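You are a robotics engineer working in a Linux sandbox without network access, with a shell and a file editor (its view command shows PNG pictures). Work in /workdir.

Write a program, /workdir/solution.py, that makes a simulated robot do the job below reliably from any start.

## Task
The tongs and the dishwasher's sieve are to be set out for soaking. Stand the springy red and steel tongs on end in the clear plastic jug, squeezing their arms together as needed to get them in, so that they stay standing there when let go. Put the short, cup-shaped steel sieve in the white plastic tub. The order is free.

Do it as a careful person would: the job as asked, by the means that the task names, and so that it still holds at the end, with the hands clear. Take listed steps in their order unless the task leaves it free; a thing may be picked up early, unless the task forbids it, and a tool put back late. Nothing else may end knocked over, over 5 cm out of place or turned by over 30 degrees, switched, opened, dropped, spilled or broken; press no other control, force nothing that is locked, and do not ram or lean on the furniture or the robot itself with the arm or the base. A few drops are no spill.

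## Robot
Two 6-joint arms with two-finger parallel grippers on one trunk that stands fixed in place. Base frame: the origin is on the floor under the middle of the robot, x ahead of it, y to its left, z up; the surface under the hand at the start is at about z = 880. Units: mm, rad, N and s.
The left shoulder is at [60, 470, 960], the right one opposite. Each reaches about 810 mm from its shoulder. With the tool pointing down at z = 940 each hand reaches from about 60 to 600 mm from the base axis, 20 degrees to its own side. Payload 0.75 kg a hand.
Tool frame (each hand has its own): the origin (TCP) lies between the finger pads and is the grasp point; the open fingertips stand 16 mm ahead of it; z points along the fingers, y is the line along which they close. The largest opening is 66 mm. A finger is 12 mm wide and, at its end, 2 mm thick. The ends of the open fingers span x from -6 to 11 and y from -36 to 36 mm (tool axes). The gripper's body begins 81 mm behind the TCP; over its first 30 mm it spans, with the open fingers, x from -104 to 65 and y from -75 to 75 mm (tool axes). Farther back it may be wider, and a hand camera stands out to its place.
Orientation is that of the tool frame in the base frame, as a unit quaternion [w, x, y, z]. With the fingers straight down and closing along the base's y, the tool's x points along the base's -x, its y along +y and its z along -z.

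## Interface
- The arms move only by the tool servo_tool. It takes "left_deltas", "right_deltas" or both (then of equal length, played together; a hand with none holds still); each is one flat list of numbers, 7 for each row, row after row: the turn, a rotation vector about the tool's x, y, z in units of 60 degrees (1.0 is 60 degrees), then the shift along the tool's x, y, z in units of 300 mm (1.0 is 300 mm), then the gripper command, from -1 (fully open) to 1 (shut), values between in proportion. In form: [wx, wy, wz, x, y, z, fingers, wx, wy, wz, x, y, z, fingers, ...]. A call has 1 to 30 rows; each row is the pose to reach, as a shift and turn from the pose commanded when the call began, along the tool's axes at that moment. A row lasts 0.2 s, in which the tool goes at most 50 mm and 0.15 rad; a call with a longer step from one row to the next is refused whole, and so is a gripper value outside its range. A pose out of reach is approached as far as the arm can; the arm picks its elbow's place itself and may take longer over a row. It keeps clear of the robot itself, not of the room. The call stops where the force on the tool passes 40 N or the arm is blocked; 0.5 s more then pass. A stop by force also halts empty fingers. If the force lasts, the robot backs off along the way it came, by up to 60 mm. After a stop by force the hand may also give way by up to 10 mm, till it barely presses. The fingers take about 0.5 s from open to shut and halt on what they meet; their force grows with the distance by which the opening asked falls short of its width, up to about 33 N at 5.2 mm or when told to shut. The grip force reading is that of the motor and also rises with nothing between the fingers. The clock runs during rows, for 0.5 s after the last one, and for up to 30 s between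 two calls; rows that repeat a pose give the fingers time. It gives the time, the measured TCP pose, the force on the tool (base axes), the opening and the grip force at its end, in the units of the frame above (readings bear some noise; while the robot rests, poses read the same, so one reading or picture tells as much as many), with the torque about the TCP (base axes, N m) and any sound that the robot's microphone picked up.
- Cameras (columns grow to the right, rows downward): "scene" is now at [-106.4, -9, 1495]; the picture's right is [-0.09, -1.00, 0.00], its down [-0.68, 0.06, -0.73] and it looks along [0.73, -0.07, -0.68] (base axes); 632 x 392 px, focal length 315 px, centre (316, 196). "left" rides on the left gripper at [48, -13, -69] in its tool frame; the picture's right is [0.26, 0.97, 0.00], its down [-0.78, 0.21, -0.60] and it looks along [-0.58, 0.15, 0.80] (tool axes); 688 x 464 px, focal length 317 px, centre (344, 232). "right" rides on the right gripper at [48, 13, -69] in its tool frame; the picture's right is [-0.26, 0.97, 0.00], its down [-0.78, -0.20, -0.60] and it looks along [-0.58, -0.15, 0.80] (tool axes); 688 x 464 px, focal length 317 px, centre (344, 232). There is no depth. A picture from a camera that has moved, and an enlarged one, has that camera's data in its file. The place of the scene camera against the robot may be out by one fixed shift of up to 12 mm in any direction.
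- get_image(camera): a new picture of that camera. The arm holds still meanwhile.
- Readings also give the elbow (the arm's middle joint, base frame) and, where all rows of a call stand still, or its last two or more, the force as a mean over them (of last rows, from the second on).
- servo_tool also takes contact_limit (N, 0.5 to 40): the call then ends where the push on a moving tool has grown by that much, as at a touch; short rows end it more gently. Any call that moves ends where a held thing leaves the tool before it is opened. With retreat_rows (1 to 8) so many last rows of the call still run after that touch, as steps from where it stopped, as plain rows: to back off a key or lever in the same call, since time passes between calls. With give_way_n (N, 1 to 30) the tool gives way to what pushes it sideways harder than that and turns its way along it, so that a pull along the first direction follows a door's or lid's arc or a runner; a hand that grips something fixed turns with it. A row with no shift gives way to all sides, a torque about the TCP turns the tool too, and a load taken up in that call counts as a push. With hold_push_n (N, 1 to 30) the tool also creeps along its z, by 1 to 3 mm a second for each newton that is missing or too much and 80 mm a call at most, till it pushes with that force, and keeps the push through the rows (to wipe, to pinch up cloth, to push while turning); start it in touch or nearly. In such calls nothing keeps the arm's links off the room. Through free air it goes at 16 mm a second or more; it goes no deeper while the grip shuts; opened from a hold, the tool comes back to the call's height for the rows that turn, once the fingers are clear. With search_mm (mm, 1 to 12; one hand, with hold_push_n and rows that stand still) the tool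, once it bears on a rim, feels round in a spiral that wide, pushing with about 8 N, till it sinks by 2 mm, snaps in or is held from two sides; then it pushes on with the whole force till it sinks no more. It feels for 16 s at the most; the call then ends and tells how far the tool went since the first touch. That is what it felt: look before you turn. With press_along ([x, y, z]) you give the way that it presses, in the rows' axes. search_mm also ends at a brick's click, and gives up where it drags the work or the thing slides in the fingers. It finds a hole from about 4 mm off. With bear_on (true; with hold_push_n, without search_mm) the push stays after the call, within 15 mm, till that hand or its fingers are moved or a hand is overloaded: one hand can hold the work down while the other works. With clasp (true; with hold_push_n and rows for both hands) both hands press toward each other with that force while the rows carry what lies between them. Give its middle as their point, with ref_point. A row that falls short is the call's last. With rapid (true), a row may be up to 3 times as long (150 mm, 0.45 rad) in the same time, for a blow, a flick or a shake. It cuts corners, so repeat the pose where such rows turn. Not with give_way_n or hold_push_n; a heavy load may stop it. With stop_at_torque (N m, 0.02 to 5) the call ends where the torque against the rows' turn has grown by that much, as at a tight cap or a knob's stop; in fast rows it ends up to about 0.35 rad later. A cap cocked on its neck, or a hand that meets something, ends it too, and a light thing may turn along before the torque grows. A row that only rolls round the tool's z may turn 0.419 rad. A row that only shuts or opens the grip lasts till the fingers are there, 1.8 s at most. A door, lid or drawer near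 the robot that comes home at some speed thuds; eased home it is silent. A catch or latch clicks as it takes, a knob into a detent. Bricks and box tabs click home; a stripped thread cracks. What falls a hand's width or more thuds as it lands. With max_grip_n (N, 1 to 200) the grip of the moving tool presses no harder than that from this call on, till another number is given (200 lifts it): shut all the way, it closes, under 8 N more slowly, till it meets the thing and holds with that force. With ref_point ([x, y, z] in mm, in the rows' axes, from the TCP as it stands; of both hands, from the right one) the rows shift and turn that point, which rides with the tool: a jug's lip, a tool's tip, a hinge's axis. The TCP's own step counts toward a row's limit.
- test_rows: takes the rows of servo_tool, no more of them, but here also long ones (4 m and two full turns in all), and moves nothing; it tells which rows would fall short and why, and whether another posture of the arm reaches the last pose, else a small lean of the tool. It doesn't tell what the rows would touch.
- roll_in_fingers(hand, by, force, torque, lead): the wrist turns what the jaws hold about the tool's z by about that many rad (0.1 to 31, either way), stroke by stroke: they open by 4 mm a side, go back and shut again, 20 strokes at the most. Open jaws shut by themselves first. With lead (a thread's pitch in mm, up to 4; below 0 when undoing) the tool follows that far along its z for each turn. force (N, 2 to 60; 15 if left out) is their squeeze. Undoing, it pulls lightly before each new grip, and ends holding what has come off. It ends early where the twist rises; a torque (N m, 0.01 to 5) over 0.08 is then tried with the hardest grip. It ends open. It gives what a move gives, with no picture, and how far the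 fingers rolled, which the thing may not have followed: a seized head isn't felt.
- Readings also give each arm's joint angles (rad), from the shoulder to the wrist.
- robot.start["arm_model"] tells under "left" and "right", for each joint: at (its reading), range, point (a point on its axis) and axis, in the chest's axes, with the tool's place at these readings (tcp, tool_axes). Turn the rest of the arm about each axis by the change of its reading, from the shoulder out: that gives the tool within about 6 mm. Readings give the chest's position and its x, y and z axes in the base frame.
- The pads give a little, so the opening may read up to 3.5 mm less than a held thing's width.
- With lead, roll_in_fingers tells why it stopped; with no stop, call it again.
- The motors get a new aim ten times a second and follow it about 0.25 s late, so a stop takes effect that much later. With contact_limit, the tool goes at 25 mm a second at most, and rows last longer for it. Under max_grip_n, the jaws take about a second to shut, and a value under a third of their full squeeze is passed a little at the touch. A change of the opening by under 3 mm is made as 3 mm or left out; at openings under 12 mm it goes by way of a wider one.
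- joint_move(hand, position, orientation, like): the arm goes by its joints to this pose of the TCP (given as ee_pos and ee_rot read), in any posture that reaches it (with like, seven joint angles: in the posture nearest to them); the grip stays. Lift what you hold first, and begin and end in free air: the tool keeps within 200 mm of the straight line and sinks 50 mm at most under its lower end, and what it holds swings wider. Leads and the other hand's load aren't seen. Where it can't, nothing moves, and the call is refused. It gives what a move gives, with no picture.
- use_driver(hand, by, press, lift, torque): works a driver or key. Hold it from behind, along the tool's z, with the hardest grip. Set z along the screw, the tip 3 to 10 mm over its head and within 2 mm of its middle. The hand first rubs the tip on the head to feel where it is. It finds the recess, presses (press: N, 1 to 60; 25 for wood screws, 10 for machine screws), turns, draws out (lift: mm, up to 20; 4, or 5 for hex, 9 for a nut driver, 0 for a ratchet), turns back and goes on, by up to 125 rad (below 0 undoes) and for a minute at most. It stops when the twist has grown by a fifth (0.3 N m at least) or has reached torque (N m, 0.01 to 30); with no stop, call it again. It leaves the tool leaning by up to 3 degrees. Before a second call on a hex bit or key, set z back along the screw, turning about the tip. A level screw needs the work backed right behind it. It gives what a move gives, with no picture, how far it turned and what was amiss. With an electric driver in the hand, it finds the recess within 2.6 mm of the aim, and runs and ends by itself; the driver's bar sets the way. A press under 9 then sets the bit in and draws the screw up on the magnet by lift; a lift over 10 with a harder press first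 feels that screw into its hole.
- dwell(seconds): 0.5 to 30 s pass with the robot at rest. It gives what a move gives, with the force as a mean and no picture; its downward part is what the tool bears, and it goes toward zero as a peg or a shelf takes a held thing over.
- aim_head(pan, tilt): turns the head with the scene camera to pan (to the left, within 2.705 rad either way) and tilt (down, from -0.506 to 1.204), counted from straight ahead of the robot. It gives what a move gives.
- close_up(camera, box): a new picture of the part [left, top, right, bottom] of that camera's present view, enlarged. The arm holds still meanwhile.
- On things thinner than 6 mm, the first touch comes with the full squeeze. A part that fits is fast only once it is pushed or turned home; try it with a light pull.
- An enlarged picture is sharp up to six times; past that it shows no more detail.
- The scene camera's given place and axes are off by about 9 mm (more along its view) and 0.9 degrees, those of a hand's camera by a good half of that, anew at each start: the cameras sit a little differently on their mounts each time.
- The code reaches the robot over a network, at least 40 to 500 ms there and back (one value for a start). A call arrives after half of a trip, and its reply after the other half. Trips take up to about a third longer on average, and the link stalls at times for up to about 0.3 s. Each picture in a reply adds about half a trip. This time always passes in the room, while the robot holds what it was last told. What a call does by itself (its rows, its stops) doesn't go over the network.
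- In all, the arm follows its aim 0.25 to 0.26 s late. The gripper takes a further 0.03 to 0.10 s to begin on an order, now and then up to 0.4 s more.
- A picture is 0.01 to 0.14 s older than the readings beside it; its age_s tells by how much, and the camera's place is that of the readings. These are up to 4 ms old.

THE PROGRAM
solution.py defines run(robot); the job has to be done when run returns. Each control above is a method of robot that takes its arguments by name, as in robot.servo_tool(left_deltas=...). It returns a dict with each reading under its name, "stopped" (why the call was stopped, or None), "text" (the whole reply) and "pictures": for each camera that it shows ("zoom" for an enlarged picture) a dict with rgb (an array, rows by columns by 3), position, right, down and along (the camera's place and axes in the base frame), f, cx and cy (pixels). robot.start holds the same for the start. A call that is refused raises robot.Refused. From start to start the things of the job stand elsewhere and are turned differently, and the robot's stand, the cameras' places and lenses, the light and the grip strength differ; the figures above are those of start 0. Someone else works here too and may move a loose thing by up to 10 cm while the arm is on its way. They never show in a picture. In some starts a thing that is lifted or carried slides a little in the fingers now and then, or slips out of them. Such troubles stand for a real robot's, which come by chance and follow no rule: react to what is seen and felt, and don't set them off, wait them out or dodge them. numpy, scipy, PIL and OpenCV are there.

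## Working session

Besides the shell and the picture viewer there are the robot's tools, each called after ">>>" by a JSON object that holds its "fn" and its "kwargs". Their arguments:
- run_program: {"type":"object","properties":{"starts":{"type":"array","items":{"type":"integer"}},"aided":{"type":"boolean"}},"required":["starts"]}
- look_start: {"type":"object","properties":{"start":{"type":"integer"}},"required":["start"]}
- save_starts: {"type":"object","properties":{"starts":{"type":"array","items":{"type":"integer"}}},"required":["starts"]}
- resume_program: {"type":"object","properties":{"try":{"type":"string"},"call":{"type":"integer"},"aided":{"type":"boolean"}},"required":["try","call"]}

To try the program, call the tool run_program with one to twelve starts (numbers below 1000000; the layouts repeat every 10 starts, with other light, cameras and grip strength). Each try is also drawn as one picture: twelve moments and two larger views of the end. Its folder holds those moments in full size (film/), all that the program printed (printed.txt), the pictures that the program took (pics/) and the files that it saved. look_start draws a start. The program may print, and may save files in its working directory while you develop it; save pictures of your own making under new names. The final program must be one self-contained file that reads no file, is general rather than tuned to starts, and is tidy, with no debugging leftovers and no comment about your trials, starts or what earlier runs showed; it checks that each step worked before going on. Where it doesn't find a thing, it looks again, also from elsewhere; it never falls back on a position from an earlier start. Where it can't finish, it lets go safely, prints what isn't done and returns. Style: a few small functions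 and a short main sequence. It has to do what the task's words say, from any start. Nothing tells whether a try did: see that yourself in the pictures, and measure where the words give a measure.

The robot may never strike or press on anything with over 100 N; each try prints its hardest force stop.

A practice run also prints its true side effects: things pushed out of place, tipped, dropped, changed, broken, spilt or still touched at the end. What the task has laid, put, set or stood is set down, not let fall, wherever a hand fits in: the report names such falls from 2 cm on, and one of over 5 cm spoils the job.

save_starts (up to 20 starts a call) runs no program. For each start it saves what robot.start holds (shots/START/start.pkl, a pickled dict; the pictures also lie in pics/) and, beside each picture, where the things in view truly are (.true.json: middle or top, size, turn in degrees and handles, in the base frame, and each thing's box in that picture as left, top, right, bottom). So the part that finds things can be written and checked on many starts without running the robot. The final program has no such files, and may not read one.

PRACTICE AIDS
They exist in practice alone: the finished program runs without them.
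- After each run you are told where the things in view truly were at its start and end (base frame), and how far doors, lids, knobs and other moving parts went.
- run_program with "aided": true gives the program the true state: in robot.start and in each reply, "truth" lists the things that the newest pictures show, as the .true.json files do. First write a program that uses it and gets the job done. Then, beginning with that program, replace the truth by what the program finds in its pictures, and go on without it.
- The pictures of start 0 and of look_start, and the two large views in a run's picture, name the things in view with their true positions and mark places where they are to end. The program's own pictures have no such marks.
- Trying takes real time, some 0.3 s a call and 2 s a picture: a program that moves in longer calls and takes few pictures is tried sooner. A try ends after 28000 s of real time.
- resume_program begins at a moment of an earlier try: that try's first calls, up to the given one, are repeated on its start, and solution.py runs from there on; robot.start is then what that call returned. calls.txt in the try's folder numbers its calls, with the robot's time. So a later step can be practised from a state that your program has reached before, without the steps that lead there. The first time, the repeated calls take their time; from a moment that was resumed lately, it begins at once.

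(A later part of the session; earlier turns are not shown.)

```bash
cd /workdir; cat dev/main.py
```

```text
"""Sets the sieve in the tub and stands the tongs in the jug, with the left arm.

Things are found by laying their outlines on the edges in the pictures. The same outlines, seen by the scene
camera and the hand camera, calibrate the cameras and the joints. Lengths are in mm, poses are 4 x 4 matrices.
"""
from collections import namedtuple
from itertools import chain

import cv2
import numpy as np
from numpy.linalg import inv, norm
from scipy.optimize import least_squares
from scipy.spatial.transform import Rotation

BOARD = 868.0  # height of the drainboard
FLOOR = 4.0  # of the jug and the tub, above the drainboard
OPEN, BACK = 66.0, 80.0  # the fingers' widest opening, and how far the hand stands back from a grasp
SEEN, SURE = .5, .75  # shares of its outline that fit, where a thing counts as seen and as surely seen
X, Y, Z = np.eye(3)
rng = np.random.default_rng(0)


class Setback(Exception):
    """A step did not go as planned, so the things have to be looked at anew."""


# ---------------------------------------------------------------- geometry

def frame(shift=(0, 0, 0), turn=(0, 0, 0)):
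    """Poses from shifts and rotation vectors (one or many)."""
    shift, turn = np.broadcast_arrays(np.asarray(shift, float), np.asarray(turn, float))
    pose = np.zeros(shift.shape[:-1] + (4, 4))
    pose[..., :3, :3] = Rotation.from_rotvec(turn.reshape(-1, 3).copy()).as_matrix().reshape(shift.shape + (3,))
    pose[..., :3, 3], pose[..., 3, 3] = shift, 1
    return pose


def nudge(x):
    return frame(x[..., :3], x[..., 3:])


def slide(axis, length):
    return frame(np.multiply.outer(length, axis))


def spin(axis, angle):
    return frame(turn=np.multiply.outer(angle, axis))


def apply(pose, points):
    return points[..., :3] @ np.swapaxes(pose[..., :3, :3], -1, -2) + pose[..., None, :3, 3]


def turn_of(pose):
    return Rotation.from_matrix(pose[..., :3, :3]).as_rotvec()


def gap(a, b):
    """Distance and angle between poses."""
    return norm(a[..., :3, 3] - b[..., :3, 3], axis=-1), norm(turn_of(inv(a) @ b), axis=-1)


def optimise(score, size, rounds=12, count=1200):
    """Cross-entropy search for the best x, beginning with a standard normal spread."""
    mean, root = np.zeros(size), np.eye(size)
    for step in range(rounds):
        x = mean + rng.normal(size=(count * (1 if step else 4), size)) @ root.T
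        best = x[np.argsort(-score(x))[:max(count // 30, 2 * size)]]
        mean = best.mean(0)
        root = np.linalg.cholesky(.85 * np.cov(best.T) + .15 * root @ root.T)
    return best[0]


# ---------------------------------------------------------------- shapes
# An outline lists points with their tangents, in the thing's own frame, as seen from the place `eye`.
# A point with no tangent stands for a spot of red.

def line(a, b, n):
    a, b = np.array(a, float), np.array(b, float)
    return np.c_[a + np.outer((np.arange(n) + .5) / n, b - a), np.tile((b - a) / norm(b - a), (n, 1))]


def arc(r, z, middle, half, n, x=0, y=0):
    a = middle + half * (2 * np.arange(n) + 1 - n) / n
    return np.c_[x + r * np.cos(a), y + r * np.sin(a), np.full(n, z), -np.sin(a), np.cos(a), np.zeros(n)]


def flanks(eye, r0, z0, r1, z1, n):
    r = r0 + (r1 - r0) * (eye[2] - z0) / (z1 - z0)
    half = np.arccos(np.clip(r / np.hypot(*eye[:2]), -1, 1))
    ends = np.exp(1j * (np.arctan2(eye[1], eye[0]) + np.array([-half, half])))
    return [line([r0 * e.real, r0 * e.imag, z0], [r1 * e.real, r1 * e.imag, z1], n) for e in ends]


def wire(eye, r, corners):
    edges = []
    for a, b in zip(np.array(corners), np.array(corners[1:])):
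        side = np.cross(b - a, eye - a)
        edges += [line(a + s * side / norm(side), b + s * side / norm(side), int(norm(b - a) / 5)) for s in (r, -r)]
    return edges


def rounded(a, b, r, z):
    corners = [arc(r, z, np.arctan2(t, s), np.pi / 4, 5, s * (a - r), t * (b - r)) for s in (1, -1) for t in (1, -1)]
    return (corners + [line([s, r - b, z], [s, b - r, z], 8) for s in (a, -a)]
            + [line([r - a, s, z], [a - r, s, z], 8) for s in (b, -b)])


def cup_outline(eye):
    near = np.arctan2(eye[1], eye[0])
    return [arc(38, 60, 0, np.pi, 56), arc(35, 3.5, near, 1.1, 16), *flanks(eye, 38.5, 14, 38.5, 58, 8)]


def bail_outline(eye):
    return wire(eye, 2.1, [[x, 0, z] for x, z in ((-37.5, 60), (-33.5, 79), (-26, 85), (26, 85), (33.5, 79), (37.5, 60))])


def jug_outline(eye):
    near = np.arctan2(eye[1], eye[0])
    return [arc(55, 140, 0, np.pi, 48), arc(48, 0, near, 1.4, 16), arc(46.3, 3, near + np.pi, 1.2, 16),
            *flanks(eye, 48, 0, 55, 140, 16)]


def handle_outline(eye):
    return wire(eye, 4.5, [[x, 0, z] for x, z in ((58, 120), (78, 119), (87, 109), (86, 54), (79, 45), (58, 40))])


def tub_outline(eye):
    return rounded(88, 81, 32, 64) + rounded(75, 68.3, 20, 65)


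def tongs_outline(eye, spread=.12):
    edges = [arc(7.4, 20, 0, np.pi, 12)]
    for side in (1, -1):
        def at(x, z, out=0):
            return [x, side * (5 + spread * x + out), z]
        edges += [line(at(12, z), at(237, z), 18) for z in (1, 17.5)] + [line(at(237, 2), at(237, 16), 5)]
        if (side > 0) == (eye[1] > 0):
            edges += [line(at(x, 2, 2), at(x, 16, 2), 3) for x in (37, 137)]
            edges += [line(at(40, z, 2), at(134, z, 2), 15) * [1, 1, 1, 0, 0, 0] for z in (6, 9.5, 13)]
    return edges


def finger_outline(eye):
    return [line([a, s * 33, 16.7], [x, s * y, z], n) for s in (1, -1)
            for a, x, y, z, n in ((9.4, -1, 33, 16.7, 8), (-1, -13.2, 35.7, -23.3, 14), (9.4, 14.2, 42.2, -6, 14))]


# body: the main outline; extra: the part that tells how a round body is turned; yaws: the turns to search;
# middle: the point to look at; solids: upright boxes as (x, half length, half width, corner radius, wall, foot, top).
Shape = namedtuple("Shape", "body extra yaws middle solids")
SHAPES = {
    "sieve": Shape(cup_outline, bail_outline, [0], (0, 0, 45), [(0, 39, 39, 39, 78, 0, 60), (0, 36, 3, 3, 6, 60, 89)]),
    "tub": Shape(tub_outline, None, range(0, 180, 6), (0, 0, 40), [(0, 88, 81, 30, 16, 0, 65)]),
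    "jug": Shape(jug_outline, handle_outline, [0], (0, 0, 70), [(-3, 59, 56, 55, 8, 0, 140), (70, 23, 6, 6, 12, 35, 126)]),
    "tongs": Shape(tongs_outline, None, range(0, 360, 3), (115, 0, 9),
                   [(50, 58, 16, 8, 32, 0, 20), (165, 73, 32, 8, 64, 0, 18)]),
}


def whole(name):
    shape = SHAPES[name]
    return (lambda eye: shape.body(eye) + shape.extra(eye)) if name == "sieve" else shape.body


def middle(name, pose):
    return apply(pose, np.array([SHAPES[name].middle]))[..., 0, :]


# ---------------------------------------------------------------- finding things in pictures

class View:
    """A picture as a field of edge directions and of redness, with its camera."""

    def __init__(self, picture):
        self.given = np.eye(4)
        self.given[:3] = np.transpose([picture[key] for key in ("right", "down", "along", "position")])
        self.camera, self.joints, self.size = self.given, None, np.array(picture["rgb"].shape[1::-1])
        self.f, self.centre = picture["f"], np.array([picture["cx"], picture["cy"]])
        light = cv2.GaussianBlur(np.log(picture["rgb"].astype(np.float32) + 40), (0, 0), 1.0)
        gx, gy = cv2.Sobel(light, -1, 1, 0), cv2.Sobel(light, -1, 0, 1)
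        energy = (gx * gx + gy * gy).sum(2)
        scale = cv2.dilate(energy, np.ones((5, 5))) + 6 * np.median(energy) + 1e-4
        red = light[..., 0] - light[..., 1]
        red = np.clip(2 * (red - np.median(red) - .1), 0, .4)
        self.field = np.dstack([(gy * gy - gx * gx).sum(2) / scale, -2 * (gx * gy).sum(2) / scale, red])
        self.clear, self.blurred = np.ones_like(red), {}

    def shade(self, balls):
        """Leaves out the parts of the picture that these balls hide."""
        for (x, y, z), r in zip(apply(inv(self.camera), balls), balls[:, 3] + 4):
            cv2.circle(self.clear, np.int32(self.centre + self.f * np.array([x, y]) / z).tolist(), int(self.f * r / z), 0, -1)
        self.field *= self.clear[..., None]
        return self

    def outline(self, shape, pose):
        return np.vstack(shape((inv(pose) @ self.camera)[:3, 3]))

    def project(self, edges, poses):
        """Pixels (u, v) and directions (du, dv) of the edges, one row for each pose."""
        to_camera, edges = (inv(self.camera) @ poses).reshape(-1, 4, 4), edges.T
        x, y, z = (to_camera[:, i, :3] @ edges[:3] + to_camera[:, i, 3:] for i in range(3))
        dx, dy, dz = (to_camera[:, i, :3] @ edges[3:] for i in range(3))
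        x, y = x / np.maximum(z, 1), y / np.maximum(z, 1)
        du, dv = dx - x * dz, dy - y * dz
        length = np.sqrt(du * du + dv * dv) + 1e-9
        return self.centre[0] + self.f * x, self.centre[1] + self.f * y, du / length, dv / length

    def response(self, u, v, du, dv, blur=1.0):
        """Near 1 where the picture has an edge of that direction, about 0 in clutter and on plain ground."""
        blur = 2 ** (round(2 * np.log2(np.clip(blur, .7, 16))) / 2)
        if blur not in self.blurred:
            self.blurred[blur] = cv2.GaussianBlur(self.field, (0, 0), blur) * np.float32(np.hypot(1, blur / 1.3))
        seen = cv2.remap(self.blurred[blur], np.float32(u - .5), np.float32(v - .5), cv2.INTER_LINEAR)
        return seen[..., 0] * (du * du - dv * dv) + seen[..., 1] * 2 * du * dv + seen[..., 2] * (1 - du * du - dv * dv)

    def cover(self, edges, poses, blur=1.0):
        """How much of an outline lies on edges of the picture, however faint: 1 is all of it."""
        return np.minimum(4 * self.response(*self.project(edges, poses), blur), 1).mean(1)

    def match(self, shape, pose, blur=1.0):
        """The cover of the part of the outline that is in plain view."""
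        edges = self.outline(shape, pose)
        shown = cv2.remap(self.clear, *np.float32(self.project(edges, pose)[:2]), cv2.INTER_NEAREST).mean()
        return self.cover(edges, pose, blur)[0] / max(shown, .4)

    def trace(self, shape, pose):
        """The outline's points that have an edge close by, with that edge's pixels and normals."""
        edges = self.outline(shape, pose)
        u, v, du, dv = (row[0] for row in self.project(edges, pose))
        steps = np.arange(-3, 3.1, .25)
        strength = self.response(u + np.outer(steps, dv), v - np.outer(steps, du), du, dv, .7)
        step, found = steps[strength.argmax(0)], strength.max(0) > .3
        return edges[found], np.array([u + step * dv, v - step * du, dv, -du])[:, found]


def fit(shape, views, pose, spread, depth=0, pivot=None, count=1000):
    """The pose near this one at which the outline fits the views best, and how well it fits.

    spread tells how far the thing may be shifted and turned, along and about the axes of pivot (or its own),
    and depth how far it may be shifted along the first view's line of sight.
    """
    pivot = pose if pivot is None else pivot
    ray = pivot[:3, 3] - views[0].camera[:3, 3]

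    def placed(x):
        return slide(ray / norm(ray), depth * x[..., 6]) @ pivot @ nudge(x[..., :6] * spread) @ (inv(pivot) @ pose)

    def score(x):
        total, poses = -.004 * (x * x).sum(1), placed(x)
        for view in views:
            u, v, du, dv = view.project(view.outline(shape, placed(x.mean(0))), poses)
            scatter = np.median(np.hypot(u[:60].std(0), v[:60].std(0)))
            total += view.response(u, v, du, dv, .22 * scatter).mean(1) / len(views)
        return total

    best = placed(optimise(score, 7, 14, count))
    return best, np.mean([view.match(shape, best) for view in views])


def lying(name):
    """Rows of like poses of a thing that lies flat, all over the drainboard."""
    ys, xs = np.meshgrid(np.arange(-110, 370, 4.), np.arange(310, 790, 4.), indexing="ij")
    spots = frame(np.stack([xs, ys, np.full_like(xs, BOARD)], -1)).reshape(4, -1, 4, 4)
    for yaw in np.radians(SHAPES[name].yaws):
        yield from spots @ (spin(Z, yaw) @ slide(-X, SHAPES[name].middle[0]))


def tips_down(lean, twist):
    """The tongs on their tips at the origin, leaning toward -x."""
    return pointing(0, lean, twist) @ spin((X + Z) / np.sqrt(2), np.pi) @ frame([-237, 0, -9])


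def standing(jug):
    """Rows of like poses of the tongs as they may lean in the jug."""
    grid = np.meshgrid(np.arange(0, .3, .075), np.arange(.15, .47, .04), [-6, 0, 6], [-8, 0, 8])
    turn, lean, x, y = (values.ravel() for values in grid)
    for twist in np.arange(0, 6.3, .35):
        row = spin(Z, turn) @ frame(np.c_[140 * np.tan(lean) - 42 + x, y, FLOOR + 9 * lean]) @ tips_down(lean, twist)
        yield from frame(jug[:3, 3]) @ spin(Z, np.arange(0, 6.3, .3)[:, None]) @ row


def search(name, view, rows, keep=8):
    """Those of the poses at which the picture may show this thing, fitted, the likeliest first."""
    shape, poses, scores, found = SHAPES[name], [], [], []
    for row in rows:
        score = view.cover(view.outline(shape.body, row[len(row) // 2])[::2], row, 2)
        best = np.argsort(-score)[:200]
        poses.append(row[best])
        scores.append(score[best])
    poses, scores = np.vstack(poses), np.concatenate(scores)
    for _ in range(keep):
        guess = poses[scores.argmax()]
        scores[norm(middle(name, poses) - middle(name, guess), axis=1) < 20] = -1
        tip = .005 if is_flat(guess) else .04
        found.append(fit(shape.body, [view], guess, [4, 4, 1, 2 * tip, tip, 0 if shape.extra else .03], 15, count=400))
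    return sorted(found, key=lambda f: -f[1])


def refine(name, views, pose, spread, depth=0):
    """Fits a thing closely; a round one is also turned until its bail or handle fits."""
    shape = SHAPES[name]
    if shape.extra is None:
        return fit(shape.body, views, pose, spread, depth)
    pose, quality = fit(shape.body, views, pose, np.multiply(spread, [1, 1, 1, 1, 1, 0]), depth)
    turned = pose @ spin(Z, np.radians(np.arange(0, 360, 2)))
    return max(turned, key=lambda p: sum(view.match(shape.extra, p, 1.4) for view in views)), quality


# ---------------------------------------------------------------- the arm's geometry

SHOULDER = np.array([60.0, 470.0, 960.0])
UPPER, FORE, HAND, CRANK = np.hypot(300, 60), 300.0, 199.7, np.arctan2(60, 300)
MOUNT = frame([47.8, -12.7, -68.2], Rotation.from_matrix(
    [[.256, -.776, -.577], [.967, .205, .153], [0, -.597, .802]]).as_rotvec())  # the hand camera on the tool
LOW = np.array([-2.9, -1.7, CRANK + .3, -2.85, .26, -2.85])  # joint ranges, short of a straight elbow or wrist
HIGH = np.array([2.9, 1.15, 2.7, 2.85, 2.05, 2.85])


def forward(q):
    """The tool's pose at these joint angles."""
    q = np.moveaxis(q, -1, 0)
    return (frame(SHOULDER) @ spin(-Z, q[0]) @ spin(Y, q[1] + CRANK) @ slide(Z, UPPER) @ spin(Y, q[2] - CRANK)
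            @ slide(Z, FORE) @ spin(-Z, q[3]) @ spin(Y, q[4]) @ spin(-Z, q[5]) @ slide(Z, HAND))


def inverse(tool):
    """The joint angles for this pose; out of reach the elbow comes out straight."""
< truncated lines 330-512 >
...gs)

    def holding(self):
        return self.opening == 0 and self.reading["left_width"] > .8

    def follow(self, path, pace):
        """Goes along a fine path of joint angles, easing in and out, at up to pace mm a row."""
        reach = norm(forward(path)[:, :2, 3] - SHOULDER[:2], axis=1)
        aims = path - self.eyes.errors[:6] + self.LEAD + np.outer(reach, self.SAG)
        drag = self.aim - aims[0]
        least, most = np.minimum(-self.FRICTION, drag), np.maximum(self.FRICTION, drag)
        for aim, step in zip(aims, np.diff(path, axis=0, prepend=path[:1])):
            drag = np.clip(drag + 3 * step, least, most)
            aim += drag
        poses = forward(aims)
        length, angle = gap(poses[:-1], poses[1:])
        rows = np.r_[0, np.cumsum(np.maximum(length, 400 * angle) / pace + 1e-6)]
        ends = np.linspace(0, rows[-1], int(rows[-1] / 19) + 2)
        for a, b in zip(ends, ends[1:]):
            s = np.linspace(0, 1, int(1.5 * (b - a)) + 3)[1:]
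            self.send(np.transpose([np.interp(a + (b - a) * s * s * (3 - 2 * s), rows, q) for q in aims.T]))

    def settle(self, goal, within):
        for _ in range(4):
            if gap(self.pose(), goal)[0] > within:
                self.follow(np.linspace(self.joints(), inverse(goal), 20), 10)

    def straight(self, *goals, pace=12, within=np.inf):
        """Moves the tool in straight lines through these poses."""
        poses, s = [self.pose()], np.linspace(0, 1, 41)[1:, None]
        for goal in goals:
            step = inv(poses[-1]) @ goal
            poses += list(poses[-1] @ frame(s * step[:3, 3], s * turn_of(step)))
        self.follow(np.clip(inverse(np.array(poses)), LOW - .1, HIGH + .1), pace)
        self.settle(goals[-1], within)

    def travel(self, goal, things, within=np.inf):
        """Goes to this pose by the joints, on a path that is bent clear of the things."""
        start, end, balls = self.joints(), inverse(goal), np.vstack([hand_balls(self.opening), self.load])

        def path(x, s):
            bends = np.sin(np.outer(s, [np.pi, 2 * np.pi])) * [.2, .08]
            return start + np.outer(s, end - start) + bends @ x.reshape(x.shape[:-1] + (2, 6))

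        def score(x):
            s = np.linspace(0, 1, 18)[1:-1]
            q = path(x, s)
            wanted = np.minimum(30, np.minimum(first + 120 * s, last + 120 * (1 - s)))
            return -(crowding(clearance(forward(q), balls, things), wanted) + strain(q)).sum(1) - .1 * (x * x).sum(1)

        first, last = clearance(forward(np.array([start, end])), balls, things)
        bend = max(np.zeros(12), optimise(score, 12, 7, 200), key=lambda x: score(x[None])[0])
        self.follow(path(bend, np.linspace(0, 1, 150)), 28 if len(self.load) else 40)
        self.settle(goal, within)


# ---------------------------------------------------------------- planning
# A grasp is the tool's pose in the thing's frame; an entry lists the thing's poses from above its vessel down to
# its floor. Both take free choices x between -1 and 1, and give a cost for straying from the best ones.

def bail_grasp(x):
    across, along, side = 1.25 * x[:, 0], 1.2 * x[:, 1], np.pi * (x[:, 2] > 0)
    grasp = frame([0, 0, 85.5]) @ spin(X, across) @ pointing(0, along, side) @ frame([-3.5, 0, 3])
    return grasp, .3 * across ** 2 + .2 * along ** 2


def tub_entry(x, tub):
    near, lean = 6 + 6 * x[:, 1:2], np.outer(.15 + .15 * x[:, 2], [1, .6, .2, 0])
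    spots = frame(tub[:3, 3]) @ spin(Z, bearing(tub)) @ slide(-X, near) @ slide(Z, [86, 50, 20, FLOOR - 2] + 38 * lean)
    return spots @ spin(-Y, lean) @ spin(Z, 4 * x[:, :1]), (near[:, 0] / 16) ** 2 + 6 * lean[:, 0] ** 2


def arms_grasp(x):
    along, tilt, side = 60 + 10 * x[:, 0], .3 + .35 * x[:, 1], np.pi * (x[:, 2] > 0)
    grasp = slide(X, along) @ slide(Z, 2 + 5.2 * abs(np.sin(tilt))) @ pointing(0, tilt, side) @ frame([-3.5, 0, -16.7])
    return grasp, .3 * x[:, 0] ** 2 + 3 * (tilt - .35) ** 2


def jug_entry(x, jug):
    s, first, last = np.array([0, .45, .85, 1]), .35 + .33 * x[:, 1], .27 + .15 * x[:, 2]
    beyond = np.maximum(140 * np.tan(last) - 36, 4)
    spots = slide(X, np.outer(beyond, s)) @ slide(Z, 168 * (1 - s) + FLOOR * s)
    spots = frame(jug[:3, 3]) @ spin(Z, bearing(jug) + 1.5 * x[:, :1]) @ spots
    cost = (first - .2) ** 2 + 3 * (last - .25) ** 2 + x[:, 3] ** 2
    return spots @ tips_down(np.outer(first, 1 - s) + np.outer(last, s), .5 * x[:, 3:]), cost


# opening: of the fingers, to go round the thing; load: the held thing as balls; held: its outline in the grip.
Job = namedtuple("Job", "name vessel opening grasp entry lift foot load held play")
JOBS = [
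    Job("sieve", "tub", 28, bail_grasp, tub_entry, 80, np.array([[0, 0, 0]]),
        np.array([(x, y, 20, 24) for x in (-14, 14) for y in (-14, 14)] + [(0, 0, 45, 42)], float), whole("sieve"),
        [6, 3, 6, .15, .15, .08]),
    Job("tongs", "jug", 54, arms_grasp, jug_entry, 110, np.array([[237, 0, 9]]),
        np.array([(x, 0, 9, 14) for x in range(0, 240, 23)], float), lambda eye: tongs_outline(eye, -.012),
        [8, 2, 5, .02, .22, .02]),
]


def without(things, name):
    return {key: pose for key, pose in things.items() if key != name}


def plan(job, things, hold=None, joints=None):
    """The best grasp (unless the thing is held already) and the thing's poses on its way into the vessel."""
    others, balls = without(things, job.name), hand_balls(job.opening)

    def choose(x):
        grasp, cost = job.grasp(np.tanh(x[:, 4:])) if hold is None else (hold[None], 0)
        entry, more = job.entry(np.tanh(x[:, :4]), things[job.vessel])
        return grasp, entry, cost + more

    def score(x):
        grasp, entry, cost = choose(x)
        way = entry @ grasp[:, None]
        tools = np.concatenate([way, way[:, -1:] @ slide(Z, -BACK)], 1)
        if hold is None:
            pick = things[job.name] @ grasp
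            tools = np.concatenate([np.stack([pick @ slide(Z, -BACK), pick, slide(Z, job.lift) @ pick], 1), tools], 1)
            cost += crowding(clearance(pick, balls, {job.name: things[job.name]}), 4)
        q = inverse(tools)
        cost += (strain(q) + crowding(clearance(tools, balls, others), 6)).sum(1)
        aside = np.arctan2(way[:, 0, 1, 3], way[:, 0, 0, 3] + 100) - np.arctan2(way[:, 0, 1, 2], way[:, 0, 0, 2])
        cost += 4 * np.maximum(1.05 - aside, 0) ** 2  # the hand keeps out of the scene camera's line of sight
        cost += .1 * (np.diff(q, axis=1) ** 2).sum((1, 2)) + (0 if hold is None else .3 * ((q[:, 0] - joints) ** 2).sum(1))
        return -cost

    best = max((optimise(score, 7 if hold is None else 4, 8, 500) for _ in range(3)), key=lambda x: score(x[None])[0])
    if score(best[None])[0] < -60:
        raise Setback(f"the arm has no way to bring the {job.name} into the {job.vessel}")
    grasp, entry, _ = choose(best[None])
    return grasp[0], entry[0]


# ---------------------------------------------------------------- looking

PARK = frame([300, 430, 1150]) @ pointing(0, 0)
CLOSE = [3, 3, 1, .01, .01, .03]  # how far a thing that nobody moved may be from where it was seen


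def viewpoint(point, tilt, roll, things):
    """A tool pose from which the hand camera looks at this point, high above the things."""
    turn, back = (grid.ravel() for grid in np.meshgrid(np.linspace(-.7, .7, 15), np.arange(280, 450, 20)))
    aim = frame(point)
    tools = aim @ pointing(bearing(aim) + turn, tilt, roll) @ slide([.42, -.13, -.9], back) @ frame(-MOUNT[:3, 3])
    tools[:, 2, 3] = np.maximum(tools[:, 2, 3], BOARD + 200)
    cost = strain(inverse(tools)) + crowding(clearance(tools, hand_balls(OPEN), things), 40) + turn ** 2 + back / 300
    return tools[cost.argmin()]


def overviews(arm, things):
    """Pictures of the whole drainboard: from the head, then from the hand at two places."""
    yield arm.look([540, 100, BOARD + 70], 480)
    for y in () if arm.holding() else (230, 40):
        arm.travel(frame([400, y, 1230]) @ pointing(-.7, 0), things)
        yield arm.eyes.hand()


def inspect(arm, name, pose, depth):
    """How well the thing fits an enlarged picture near this pose, with the pose found and the picture."""
    view = arm.look(middle(name, pose), 200 if name != "tongs" else 240)
    pose, quality = refine(name, [view], pose, CLOSE if is_flat(pose) else [3, 3, 3, .08, .03, .03], depth)
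    return quality, pose, view


def find(arm, name, things, depth=2):
    """Looks where the thing was and, if in doubt, everywhere; notes its pose and gives the picture."""
    found = [inspect(arm, name, things[name], depth) if name in things else (0, None, None)]
    for view in overviews(arm, things) if found[0][0] < SURE else ():
        rows = chain(lying(name), standing(things["jug"]) if name == "tongs" else ())
        for pose, quality in search(name, view, rows)[:3]:
            found.append(inspect(arm, name, pose, depth) if view.joints is None else (quality - .15, pose, view))
        if max(f[0] for f in found) > SEEN:
            break
    quality, pose, view = max(found, key=lambda f: f[0])
    if quality < SEEN:
        raise Setback(f"the {name} is nowhere to be seen")
    things[name] = pose
    return view


def is_done(arm, job, things):
    """Finds the vessel and the thing, and tells whether its foot is down in there."""
    for name in (job.vessel, job.name):
        find(arm, name, things)
        things[name] = level(things[name]) if is_flat(things[name]) else things[name]
    x, y, z = apply(inv(things[job.vessel]) @ things[job.name], job.foot)[0]
    return np.hypot(x, y) < 50 and z < 45


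def survey(arm, things):
    """Finds the things, then views them from the hand in several postures to calibrate."""
    sightings = []
    for name in SHAPES:
        view = find(arm, name, things, depth=12)
        sightings.append((view, {name: view.trace(whole(name), things[name])}))
    arm.eyes.adjust(sightings, things)
    for name, tilt, roll, doubt in (("sieve", .25, 0, .06), ("jug", .5, 0, .02), ("tub", .95, 1.5, .02), ("tub", 1.1, 2.8, .02)):
        arm.travel(viewpoint(middle(name, things[name]), tilt, roll, things), things)
        sightings.append(sight_layout(arm.eyes, arm.eyes.hand(), things, doubt))
        arm.eyes.adjust(sightings, things)


# ---------------------------------------------------------------- the job
# A hold is the tool's pose in the frame of the thing that it grips.

def withdraw(arm, things):
    """Lets go, backs away from whatever is near and parks the arm out of sight."""
    if arm.opening == 0:
        arm.grip(OPEN)
    tool = arm.pose()
    if tool[2, 3] < BOARD + 250:
        arm.straight(slide(Z, 12) @ tool @ slide(Z, -12), slide(Z, 45) @ tool @ slide(Z, -BACK), pace=16)
    arm.opening = OPEN
    if gap(arm.pose(), PARK)[0] > 30:
        arm.travel(PARK, things)


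def pick(arm, job, things):
    """Has a close look at the thing, grips it and gives the hold."""
    grasp, _ = plan(job, things)
    arm.travel(things[job.name] @ grasp @ slide(Z, -BACK), things)
    pose, quality = fit(whole(job.name), [arm.eyes.hand()], things[job.name], [3, 3, 1.5, .005, .005, .04])
    if quality < .5:
        raise Setback(f"the {job.name} is not where it was")
    things[job.name], arm.opening = pose, job.opening
    arm.straight(pose @ grasp @ slide(Z, -30), pose @ grasp, within=2)
    arm.grip(0)
    if not arm.holding():
        raise Setback(f"the fingers missed the {job.name}")
    return inv(pose) @ arm.pose()


def check_hold(arm, job, hold):
    """Looks whether the thing has slid in the fingers, and gives the hold as it is now."""
    if not arm.holding():
        raise Setback(f"the {job.name} slipped out")
    tool = arm.pose()
    pose = tool @ inv(hold)
    views = [arm.look(middle(job.name, pose), 230, load=False)]
    same = fit(job.held, views, pose, [2.5, 2.5, 2.5, .01, .01, .01], pivot=tool)
    if same[1] < SURE:
        slid = max((fit(job.held, views, pose, job.play, pivot=tool) for _ in range(3)), key=lambda f: f[1])
        same = slid if slid[1] > max(same[1] + .15, SEEN) else same
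    hold = inv(same[0]) @ tool if same[1] > SEEN else hold
    arm.load = carried(inv(hold), job.load)
    return hold


def lower(arm, job, things, hold):
    """Carries the thing over its vessel and down into it, looking at both on the way; gives the last hold."""
    vessel, entry = things[job.vessel], plan(job, things, hold, arm.joints())[1]
    arm.travel(entry[0] @ hold, without(things, job.name))
    for pose in entry[:-1]:
        arm.straight(pose @ hold, within=7)
        planned, hold = hold, check_hold(arm, job, hold)
        find(arm, job.vessel, things)
        if gap(vessel, things[job.vessel])[0] > 12:
            raise Setback(f"the {job.vessel} has moved")
        if gap(planned, hold)[1] > .25:
            raise Setback(f"the {job.name} has turned in the fingers")
        if norm(apply(inv(hold), job.foot) - apply(inv(planned), job.foot)) > 12:
            arm.straight(pose @ hold, within=7)
    arm.straight(entry[-1] @ hold, pace=7)
    return hold


def put_back(arm, job, things, first, hold):
    """Sets the thing down where it lay, so that it turns on its foot back into the first hold."""
    tool = things[job.name] @ first
    slid = inv(hold) @ first
    s = np.linspace(1, 0, 5)[:, None]
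    feet = apply(tool @ frame(s * slid[:3, 3], s * turn_of(slid)) @ inv(first), job.foot)[:, 0]
    way = frame(feet[-1] - feet) @ tool
    arm.travel(slide(Z, 50) @ way[0], without(things, job.name))
    arm.straight(*way)
    arm.grip(job.opening)


def transfer(arm, job, things):
    """Brings the thing into its vessel; where that keeps failing, it is put back."""
    first = hold = pick(arm, job, things)
    arm.straight(slide(Z, job.lift) @ arm.pose(), pace=16)
    for _ in range(4):
        hold = check_hold(arm, job, hold)
        try:
            hold = lower(arm, job, things, hold)
            things[job.name] = arm.pose() @ inv(hold)
            return arm.grip(job.opening)
        except Setback as trouble:
            if not arm.holding():
                raise
            print(trouble)
            low = BOARD + SHAPES[job.vessel].solids[0][-1] + 15 - apply(arm.pose() @ inv(hold), job.foot)[0, 2]
            arm.straight(slide(Z, max(low, 0)) @ arm.pose())
    put_back(arm, job, things, first, check_hold(arm, job, hold))


def run(robot):
    arm, things, left, surveyed = Arm(robot, Eyes(robot)), {}, JOBS, False
    for _ in range(10):
        try:
            withdraw(arm, things)
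            if not surveyed:
                survey(arm, things)
                surveyed = True
                continue
            left = [job for job in JOBS if not is_done(arm, job, things)]
            if not left:
                return
            transfer(arm, left[0], things)
        except Setback as trouble:
            print(trouble)
    withdraw(arm, things)
    print("Not done:", ", ".join(f"the {job.name} into the {job.vessel}" for job in left))
```

```bash
cd /workdir; cat dev/dbg.py; cat dev/build.sh; cat dev/summ.py; cat dev/mont.py; ls runs
```

```text
# ======== DEBUG ========
import sys as _sys, pickle as _pk, traceback as _tb
np.set_printoptions(precision=1, suppress=True, linewidth=200)
_FULL={'tongs':'serving tongs','jug':'dosing jug','sieve':'tank sieve','tub':'food tub'}
_S=dict(n=0,T={},log=open('log.txt','w'),t=0,views=[])
def _p(*a): print(f"[{_S['t']:.0f}]",*a,file=_S['log'],flush=True)
def _note(r):
    _S['t']=r.get('time',_S['t'])
    for t in r.get('truth',None) or []:
        if t['name'] in _FULL.values():
            o=_S['T'].get(t['name'])
            if o is None or np.abs(np.subtract(o['centre'],t['centre'])).max()>1.5:
                _p('   truth',t['name'],t['centre'],t.get('yaw'),t.get('tilt'),t.get('foot_top_z')); _S['T'][t['name']]=t
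class _R:
    def __init__(s,r): s.r=r; s.start=r.start; s.Refused=r.Refused; s.calls=0
    def __getattr__(s,k):
        f=getattr(s.r,k)
        def g(**kw):
            r=f(**kw); s.calls+=1; _note(r)
            if r.get('stopped'): _p('STOP call',s.calls,r['stopped'],r.get('left_force'),r.get('left_joint angles'))
            elif k=='servo_tool':
                snd=[l for l in r['text'].split('\n') if 'sound' in l or 'hear' in l]
                if snd: _p('SOUND',s.calls,snd)
            return r
        return g
_vi=View.__init__
def _v(self,pic): _vi(self,pic); self.rgb=pic['rgb']; self.pic=pic
View.__init__=_v
def _draw(view,shape,pose,tag):
    im=(view.rgb[...,::-1]*(.6+.4*view.clear[...,None])).astype(np.uint8).copy(); u,v=view.project(view.outline(shape,pose),pose)[:2]
    for a,b in zip(u[0],v[0]):
        if abs(a)<5000 and abs(b)<5000: cv2.circle(im,(int(a),int(b)),1,(0,255,0),-1)
    cv2.putText(im,tag,(5,20),0,.6,(0,0,255),2); _S['n']+=1
    cv2.imwrite(f"o{_S['n']:02d}_{tag.split()[0]}.jpg",im)
    _S['views'].append(dict(n=_S['n'],tag=tag,pic=view.pic,camera=view.camera,pose=pose,clear=view.clear.astype(bool),T=dict(_S['T'])))
_fit=fit
def fit(shape,views,pose,*a,**k):
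    p,q=_fit(shape,views,pose,*a,**k); who=_sys._getframe(1).f_code.co_name
    if who=='<genexpr>': who=_sys._getframe(2).f_code.co_name+'2'
    if who=='refine': who='confirm_'+_sys._getframe(1).f_locals['name']
    if not any(w in who for w in ('search','sight_layout','listcomp','genexpr','lambda')):
        d=inv(pose)@p; _p(f"fit#{_S['n']+1}",who,f'q={q:.2f}',[round(float(v.match(shape,p)),2) for v in views] if len(views)>1 else '','moved',p[:3,3]-pose[:3,3],'turn',np.degrees(turn_of(d)),'at',p[:3,3])
        for v in views: _draw(v,shape,p,f'{who} {q:.2f}')
    return p,q
def _wrap(name):
    f=getattr(Arm,name)
    def g(s,*a,**k):
        c=s.robot.calls
        try: return f(s,*a,**k)
        finally:
            r=s.reading; m=''
            if name!='grip':
                goal=a[-1] if name=='straight' else a[0]; m=f"miss {s.pose()[:3,3]-goal[:3,3]} {np.degrees(gap(s.pose(),goal)[1]):.1f}deg"
            _p(name,f'calls {c+1}-{s.robot.calls}',m,'at',s.pose()[:3,3],'w',r['left_width'],'gf',r['left_grip_force'],'F',r['left_force'])
    setattr(Arm,name,g)
for _n in ('travel','straight','grip'): _wrap(_n)
_snd=Arm.send; _S['moves']=[]
def _s(s,aims,*a,**k):
    a0=s.aim.copy(); q0=inverse(read_pose(s.reading)); _snd(s,aims,*a,**k)
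    _S['moves'].append(dict(aims=np.vstack([a0,aims]),q0=q0,q=inverse(read_pose(s.reading)),opening=s.opening,w=s.reading['left_width'],who=[_sys._getframe(i).f_code.co_name for i in range(1,5)]))
Arm.send=_s
_adj=Eyes.adjust
def _a(s,si,th): _adj(s,si,th); _p('adjust',np.degrees(s.errors[:6]),s.errors[6:9],s.errors[12:15],{k:len(v[0]) for k,v in si[-1][1].items()})
Eyes.adjust=_a
_ch=check_hold
def check_hold(arm,job,hold):
    h=_ch(arm,job,hold); d=hold@inv(h); p=arm.pose()@inv(h)
    _p('HOLD',job.name,'tool in thing',h[:3,3],'change',np.degrees(turn_of(d)),'thing mid',middle(job.name,p),'tilt %.0f'%np.degrees(np.arccos(p[2,2]))); return h
_run=run
def run(robot):
    _note(robot.start)
    try: _run(_R(robot))
    except Exception as e: _p(_tb.format_exc()); print('EXC',repr(e))
    _pk.dump(_S['views'],open('views.pkl','wb')); _pk.dump(_S['moves'],open('moves.pkl','wb'))
cd /workdir; if [ "$1" = clean ]; then cp dev/main.py solution.py; else cat dev/main.py dev/dbg.py > solution.py; fi; python3 -c "import ast;ast.parse(open('solution.py').read())"
import sys,glob,re
for d in sorted(glob.glob(f'/workdir/runs/{sys.argv[1]}_start*'),key=lambda p:int(p.split('start')[1])):
    L=open(d+'/log.txt').read().split('\n'); ev=[]
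    for l in L:
        if 'STOP' in l: ev.append(l[:150])
        elif 'SOUND' in l: ev.append(l.split(']')[0]+'] '+l.split("heard:")[-1].strip(" ']"))
        elif 'HOLD' in l:
            ch=[float(v) for v in l.split('change [')[1].split(']')[0].split()]
            if max(map(abs,ch))>4: ev.append(l.split(' tool')[0]+' '+str(ch))
        elif 'Error' in l: ev.append(l)
    q={}
    for l in L:
        m=re.search(r'fit#\d+ (\S+) q=(\S+)',l)
        if m: q.setdefault(m[1],[]).append(float(m[2]))
    print(d.split('/')[-1],L[-2].split(']')[0]+']','| '.join(ev))
    if len(sys.argv)>2: print('    ',' '.join(f"{k.replace('confirm_','')}:{min(v):.2f}-{max(v):.2f}" for k,v in q.items()))
import sys,cv2,numpy as np
def mont(ims,cols,out,scale=1.0):
    h=max(i.shape[0] for i in ims); w=max(i.shape[1] for i in ims)
    ims=[np.pad(i,((0,h-i.shape[0]),(0,w-i.shape[1]),(0,0))) for i in ims]
    while len(ims)%cols: ims.append(ims[0]*0)
    m=np.vstack([np.hstack(ims[i:i+cols]) for i in range(0,len(ims),cols)])
    if scale!=1: m=cv2.resize(m,None,fx=scale,fy=scale,interpolation=cv2.INTER_AREA if scale<1 else cv2.INTER_CUBIC)
    cv2.imwrite(out,m)
if __name__=='__main__':
    out,cols,scale=sys.argv[1],int(sys.argv[2]),float(sys.argv[3])
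    ims=[]
    for f in sys.argv[4:]:
        i=cv2.imread(f); cv2.putText(i,f.split('/')[1][:16]+' '+f.split('/')[-1][:-4],(3,14),0,.5,(0,0,255),1); ims.append(i)
    mont(ims,cols,out,scale)
002_start0
003_start0
004_start0
004_start1
005_start0
005_start1
005_start2
005_start3
005_start4
005_start5
005_start6
005_start7
005_start8
005_start9
006_start1
007_start0
007_start1
007_start2
007_start3
007_start4
007_start5
007_start6
007_start7
007_start8
007_start9
008_start10
008_start11
008_start12
008_start13
008_start14
008_start15
008_start16
008_start17
008_start18
008_start19
```

```bash
cd /workdir; sed -n 325,515p dev/main.py; sh dev/build.sh
```

```text
def inverse(tool):
    """The joint angles for this pose; out of reach the elbow comes out straight."""
    x, y, z = np.moveaxis(tool[..., :3, 3] - HAND * tool[..., :3, 2] - SHOULDER, -1, 0)
    bend = np.arccos(np.clip((x * x + y * y + z * z - UPPER ** 2 - FORE ** 2) / (2 * UPPER * FORE), -1, 1))
    pan = -np.arctan2(y, x)
    lift = np.arctan2(np.hypot(x, y), z) - np.arctan2(FORE * np.sin(bend), UPPER + FORE * np.cos(bend))
    w = spin(Y, -lift - bend) @ spin(Z, pan) @ tool
    return np.stack([pan, lift - CRANK, bend + CRANK, -np.arctan2(w[..., 1, 2], w[..., 0, 2]),
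                     np.arccos(np.clip(w[..., 2, 2], -1, 1)), -np.arctan2(w[..., 2, 1], -w[..., 2, 0])], -1)


def pointing(azimuth, tilt, roll=0.0):
    """The tool tilted from straight down toward this azimuth, and rolled about its own axis."""
    return spin(Z, azimuth) @ spin(Y, np.pi - tilt) @ spin(Z, roll)


def bearing(pose):
    return np.arctan2(pose[1, 3] - SHOULDER[1], pose[0, 3] - SHOULDER[0])


def hand_balls(width):
    """The gripper as balls (x, y, z, radius); those of its body include a margin."""
    fingers = [(3.5 + i * (3 + .14 * s), j * (width / 2 + 2 + .22 * s), 16.7 - s, 2 + .16 * s)
               for s in (2, 12, 25, 42, 62) for i in (1, -1) for j in (1, -1)]
    rail = [(x, y, -98, 33) for x in (-12, 12) for y in (-56, 0, 56)]
    return np.array(fingers + rail + [(53, -14, -75, 26), (-82, 0, -122, 48), (0, 0, -135, 52), (0, 0, -195, 57)])


def carried(pose, balls):
    return np.c_[apply(pose, balls), balls[:, 3]]


def clearance(tools, balls, things):
    """For each tool pose, the least distance of the balls from the things and the drainboard."""
    points = apply(tools, balls)
    room = points[..., 2] - BOARD + 3
    for name, pose in things.items():
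        x, y, z = np.moveaxis(apply(inv(pose), points), -1, 0)
        for centre, a, b, r, wall, foot, top in SHAPES[name].solids:
            u, v = abs(x - centre) - a + r, abs(y) - b + r
            aside = np.hypot(np.maximum(u, 0), np.maximum(v, 0)) + np.minimum(np.maximum(u, v), 0) - r
            aside, above = abs(aside + wall / 2) - wall / 2, np.maximum(z - top, foot - z)
            outside = np.hypot(np.maximum(aside, 0), np.maximum(above, 0))
            room = np.minimum(room, outside + np.minimum(np.maximum(aside, above), 0))
    return (room - balls[:, 3]).min(-1)


def crowding(room, wanted):
    """A cost that grows as the room falls short of what is wanted."""
    return (np.maximum(wanted - room, 0) / 6) ** 2 + np.maximum(-3 - room, 0) ** 2 / 2


def strain(q):
    """A cost that grows near the ends of the joints' ranges, and is huge beyond them."""
    slack = np.minimum(q - LOW, HIGH - q).min(-1)
    stretch = np.maximum(CRANK + .75 - q[..., 2], 0)  # a stretched arm takes its own friction for a push
    return 15 * np.maximum(.2 - slack, 0) ** 2 + 25 * stretch ** 2 + (slack < 0) * (100 - 100 * slack)


# ---------------------------------------------------------------- cameras and calibration

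class Eyes:
    """Takes pictures, and keeps the errors of the joints, the hand camera and the scene camera."""
    DOUBT = np.array([.02, .025, .03, .045, .05, .08, 4, 4, 6, .008, .008, .008, 9, 9, 11, .011, .011, .011])

    def __init__(self, robot):
        self.robot, self.errors = robot, np.zeros(18)
        self.mount = inv(read_pose(robot.start)) @ View(robot.start["pictures"]["left"]).given
        robot.aim_head(pan=.17, tilt=.76)
        self.wide = View(robot.get_image(camera="scene")["pictures"]["scene"])

    def correct(self, view, errors=None):
        errors = self.errors if errors is None else errors
        if view.joints is None:
            view.camera = view.given @ nudge(errors[12:])
        else:
            view.camera = forward(view.joints + errors[:6]) @ nudge(errors[6:12]) @ MOUNT
        return view

    def scene(self, point, reach):
        """An enlarged picture that shows so many mm to either side of the point."""
        x, y, z = apply(inv(self.correct(self.wide).camera), np.array([point], float))[0]
        size = self.wide.size
        half = size * np.clip(reach * self.wide.f / z / size[0], 1 / 12, 1 / 2)
        centre = np.clip(self.wide.centre + self.wide.f * np.array([x, y]) / z, half, size - half)
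        box = np.r_[centre - half, centre + half].tolist()
        return self.correct(View(self.robot.close_up(camera="scene", box=box)["pictures"]["zoom"]))

    def hand(self):
        view = View(self.robot.get_image(camera="left")["pictures"]["left"])
        view.joints = inverse(view.given @ inv(self.mount))
        return self.correct(view)

    def adjust(self, sightings, things):
        """Finds the errors, and the places of the things, that best explain the traced edges."""
        def poses(x):
            flat = x[18:].reshape(-1, 3) * [20, 20, .1]
            return {name: level(pose) @ frame([dx, dy, 0], yaw * Z) for (name, pose), (dx, dy, yaw) in zip(things.items(), flat)}

        def misfit(x):
            errors, places, misses = x[:18] * self.DOUBT, poses(x), [x]
            for view, traces in sightings:
                self.correct(view, errors)
                for name, (edges, (u, v, nu, nv)) in traces.items():
                    pose = forward(view.joints + errors[:6]) if name == "fingers" else places[name]
                    pu, pv = view.project(edges, pose)[:2]
                    misses.append(((pu[0] - u) * nu + (pv[0] - v) * nv) / 2)
            return np.concatenate(misses)

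        x = least_squares(misfit, np.r_[self.errors / self.DOUBT, np.zeros(3 * len(things))], loss="soft_l1", max_nfev=15).x
        self.errors = x[:18] * self.DOUBT
        things.update(poses(x))


def is_flat(pose):
    return pose[2, 2] > .995 and pose[2, 3] < BOARD + 30


def level(pose):
    """This pose, set flat on the drainboard."""
    return frame([*pose[:2, 3], BOARD], np.arctan2(pose[1, 0], pose[0, 0]) * Z)


def read_pose(reply):
    return frame(reply["left_ee_pos"], Rotation.from_quat(np.roll(reply["left_ee_rot"], -1)).as_rotvec())


def layout_outline(things):
    """The outlines of all things together, in the base frame."""
    def outline(eye):
        parts = [(np.vstack(whole(name)(apply(inv(pose), eye[None])[0])), pose) for name, pose in things.items()]
        return [np.c_[apply(pose, edges), edges[:, 3:] @ pose[:3, :3].T][::2] for edges, pose in parts]
    return outline


def sight_layout(eyes, view, things, doubt):
    """Lines the things up with a hand camera's picture and traces their edges and the fingers'."""
    tool = forward(view.joints + eyes.errors[:6])
    tries = [fit(layout_outline(things), [view], np.eye(4), [8, 8, 8, doubt, doubt, doubt], pivot=tool) for _ in range(3)]
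    shift = max(tries, key=lambda f: f[1])[0]
    traces = {name: view.trace(whole(name), shift @ pose) for name, pose in things.items()}
    traces["fingers"] = view.trace(finger_outline, fit(finger_outline, [view], tool, [4, 4, 6, .005, .005, .005])[0])
    return view, traces


# ---------------------------------------------------------------- moving

class Arm:
    """Moves the left arm to true poses, making up for its joints' offsets, sag and friction."""
    LEAD = np.array([2, 19, -8, -4, -3, 2]) * 1e-3  # of a joint's aim over its angle: this much,
    SAG = np.array([0, -60, 14, 0, 0, 0]) * 1e-6  # plus this for each mm of reach,
    FRICTION = np.array([2, 17, 7, 3, 4, 3]) * 1e-3  # plus this the way that it turns

    def __init__(self, robot, eyes):
        self.robot, self.eyes, self.reading, self.opening = robot, eyes, robot.start, OPEN
        self.aim = inverse(read_pose(robot.start))
        self.load = np.zeros((0, 4))  # what it holds, as balls in the tool's frame

    def joints(self):
        return inverse(read_pose(self.reading)) + self.eyes.errors[:6]

    def pose(self):
        return forward(self.joints())

    def look(self, point, reach, load=True):
        """The scene camera's picture round this point, but for what the arm hides, and its load."""
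        balls, tool = np.vstack([hand_balls(self.reading["left_width"]), self.load[:None if load else 0]]), self.pose()
        forearm = np.linspace(tool[:3, 3] - HAND * tool[:3, 2], self.reading["left_elbow"], 8)
        return self.eyes.scene(point, reach).shade(np.r_[carried(tool, balls), np.c_[forearm, np.full(8, 40)]])

    def send(self, aims, openings=None):
        steps = inv(forward(self.aim)) @ forward(aims)
        openings = np.full(len(aims), self.opening) if openings is None else openings
        rows = np.c_[turn_of(steps) / (np.pi / 3), steps[:, :3, 3] / 300, 1 - 2 * openings / OPEN]
        self.reading, self.aim = self.robot.servo_tool(left_deltas=rows.ravel().tolist()), aims[-1]
        if self.reading["stopped"]:
            self.aim = inverse(read_pose(self.reading))
            raise Setback(f"the arm stopped: {self.reading['stopped']}")

    def grip(self, opening):
        """Opens or shuts the fingers slowly, but for the narrowest stretch, where they take no small steps."""
        start, self.opening, self.load = self.reading["left_width"], opening, self.load[:0]
        steps = np.linspace(start, opening, int(abs(opening - start) / 4) + 2)[1:]
        openings = np.r_[steps[(steps > 14) & (steps < OPEN)], opening, opening, opening]
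        self.send(np.array([self.aim] * len(openings)), openings)

    def holding(self):
        return self.opening == 0 and self.reading["left_width"] > .8
```

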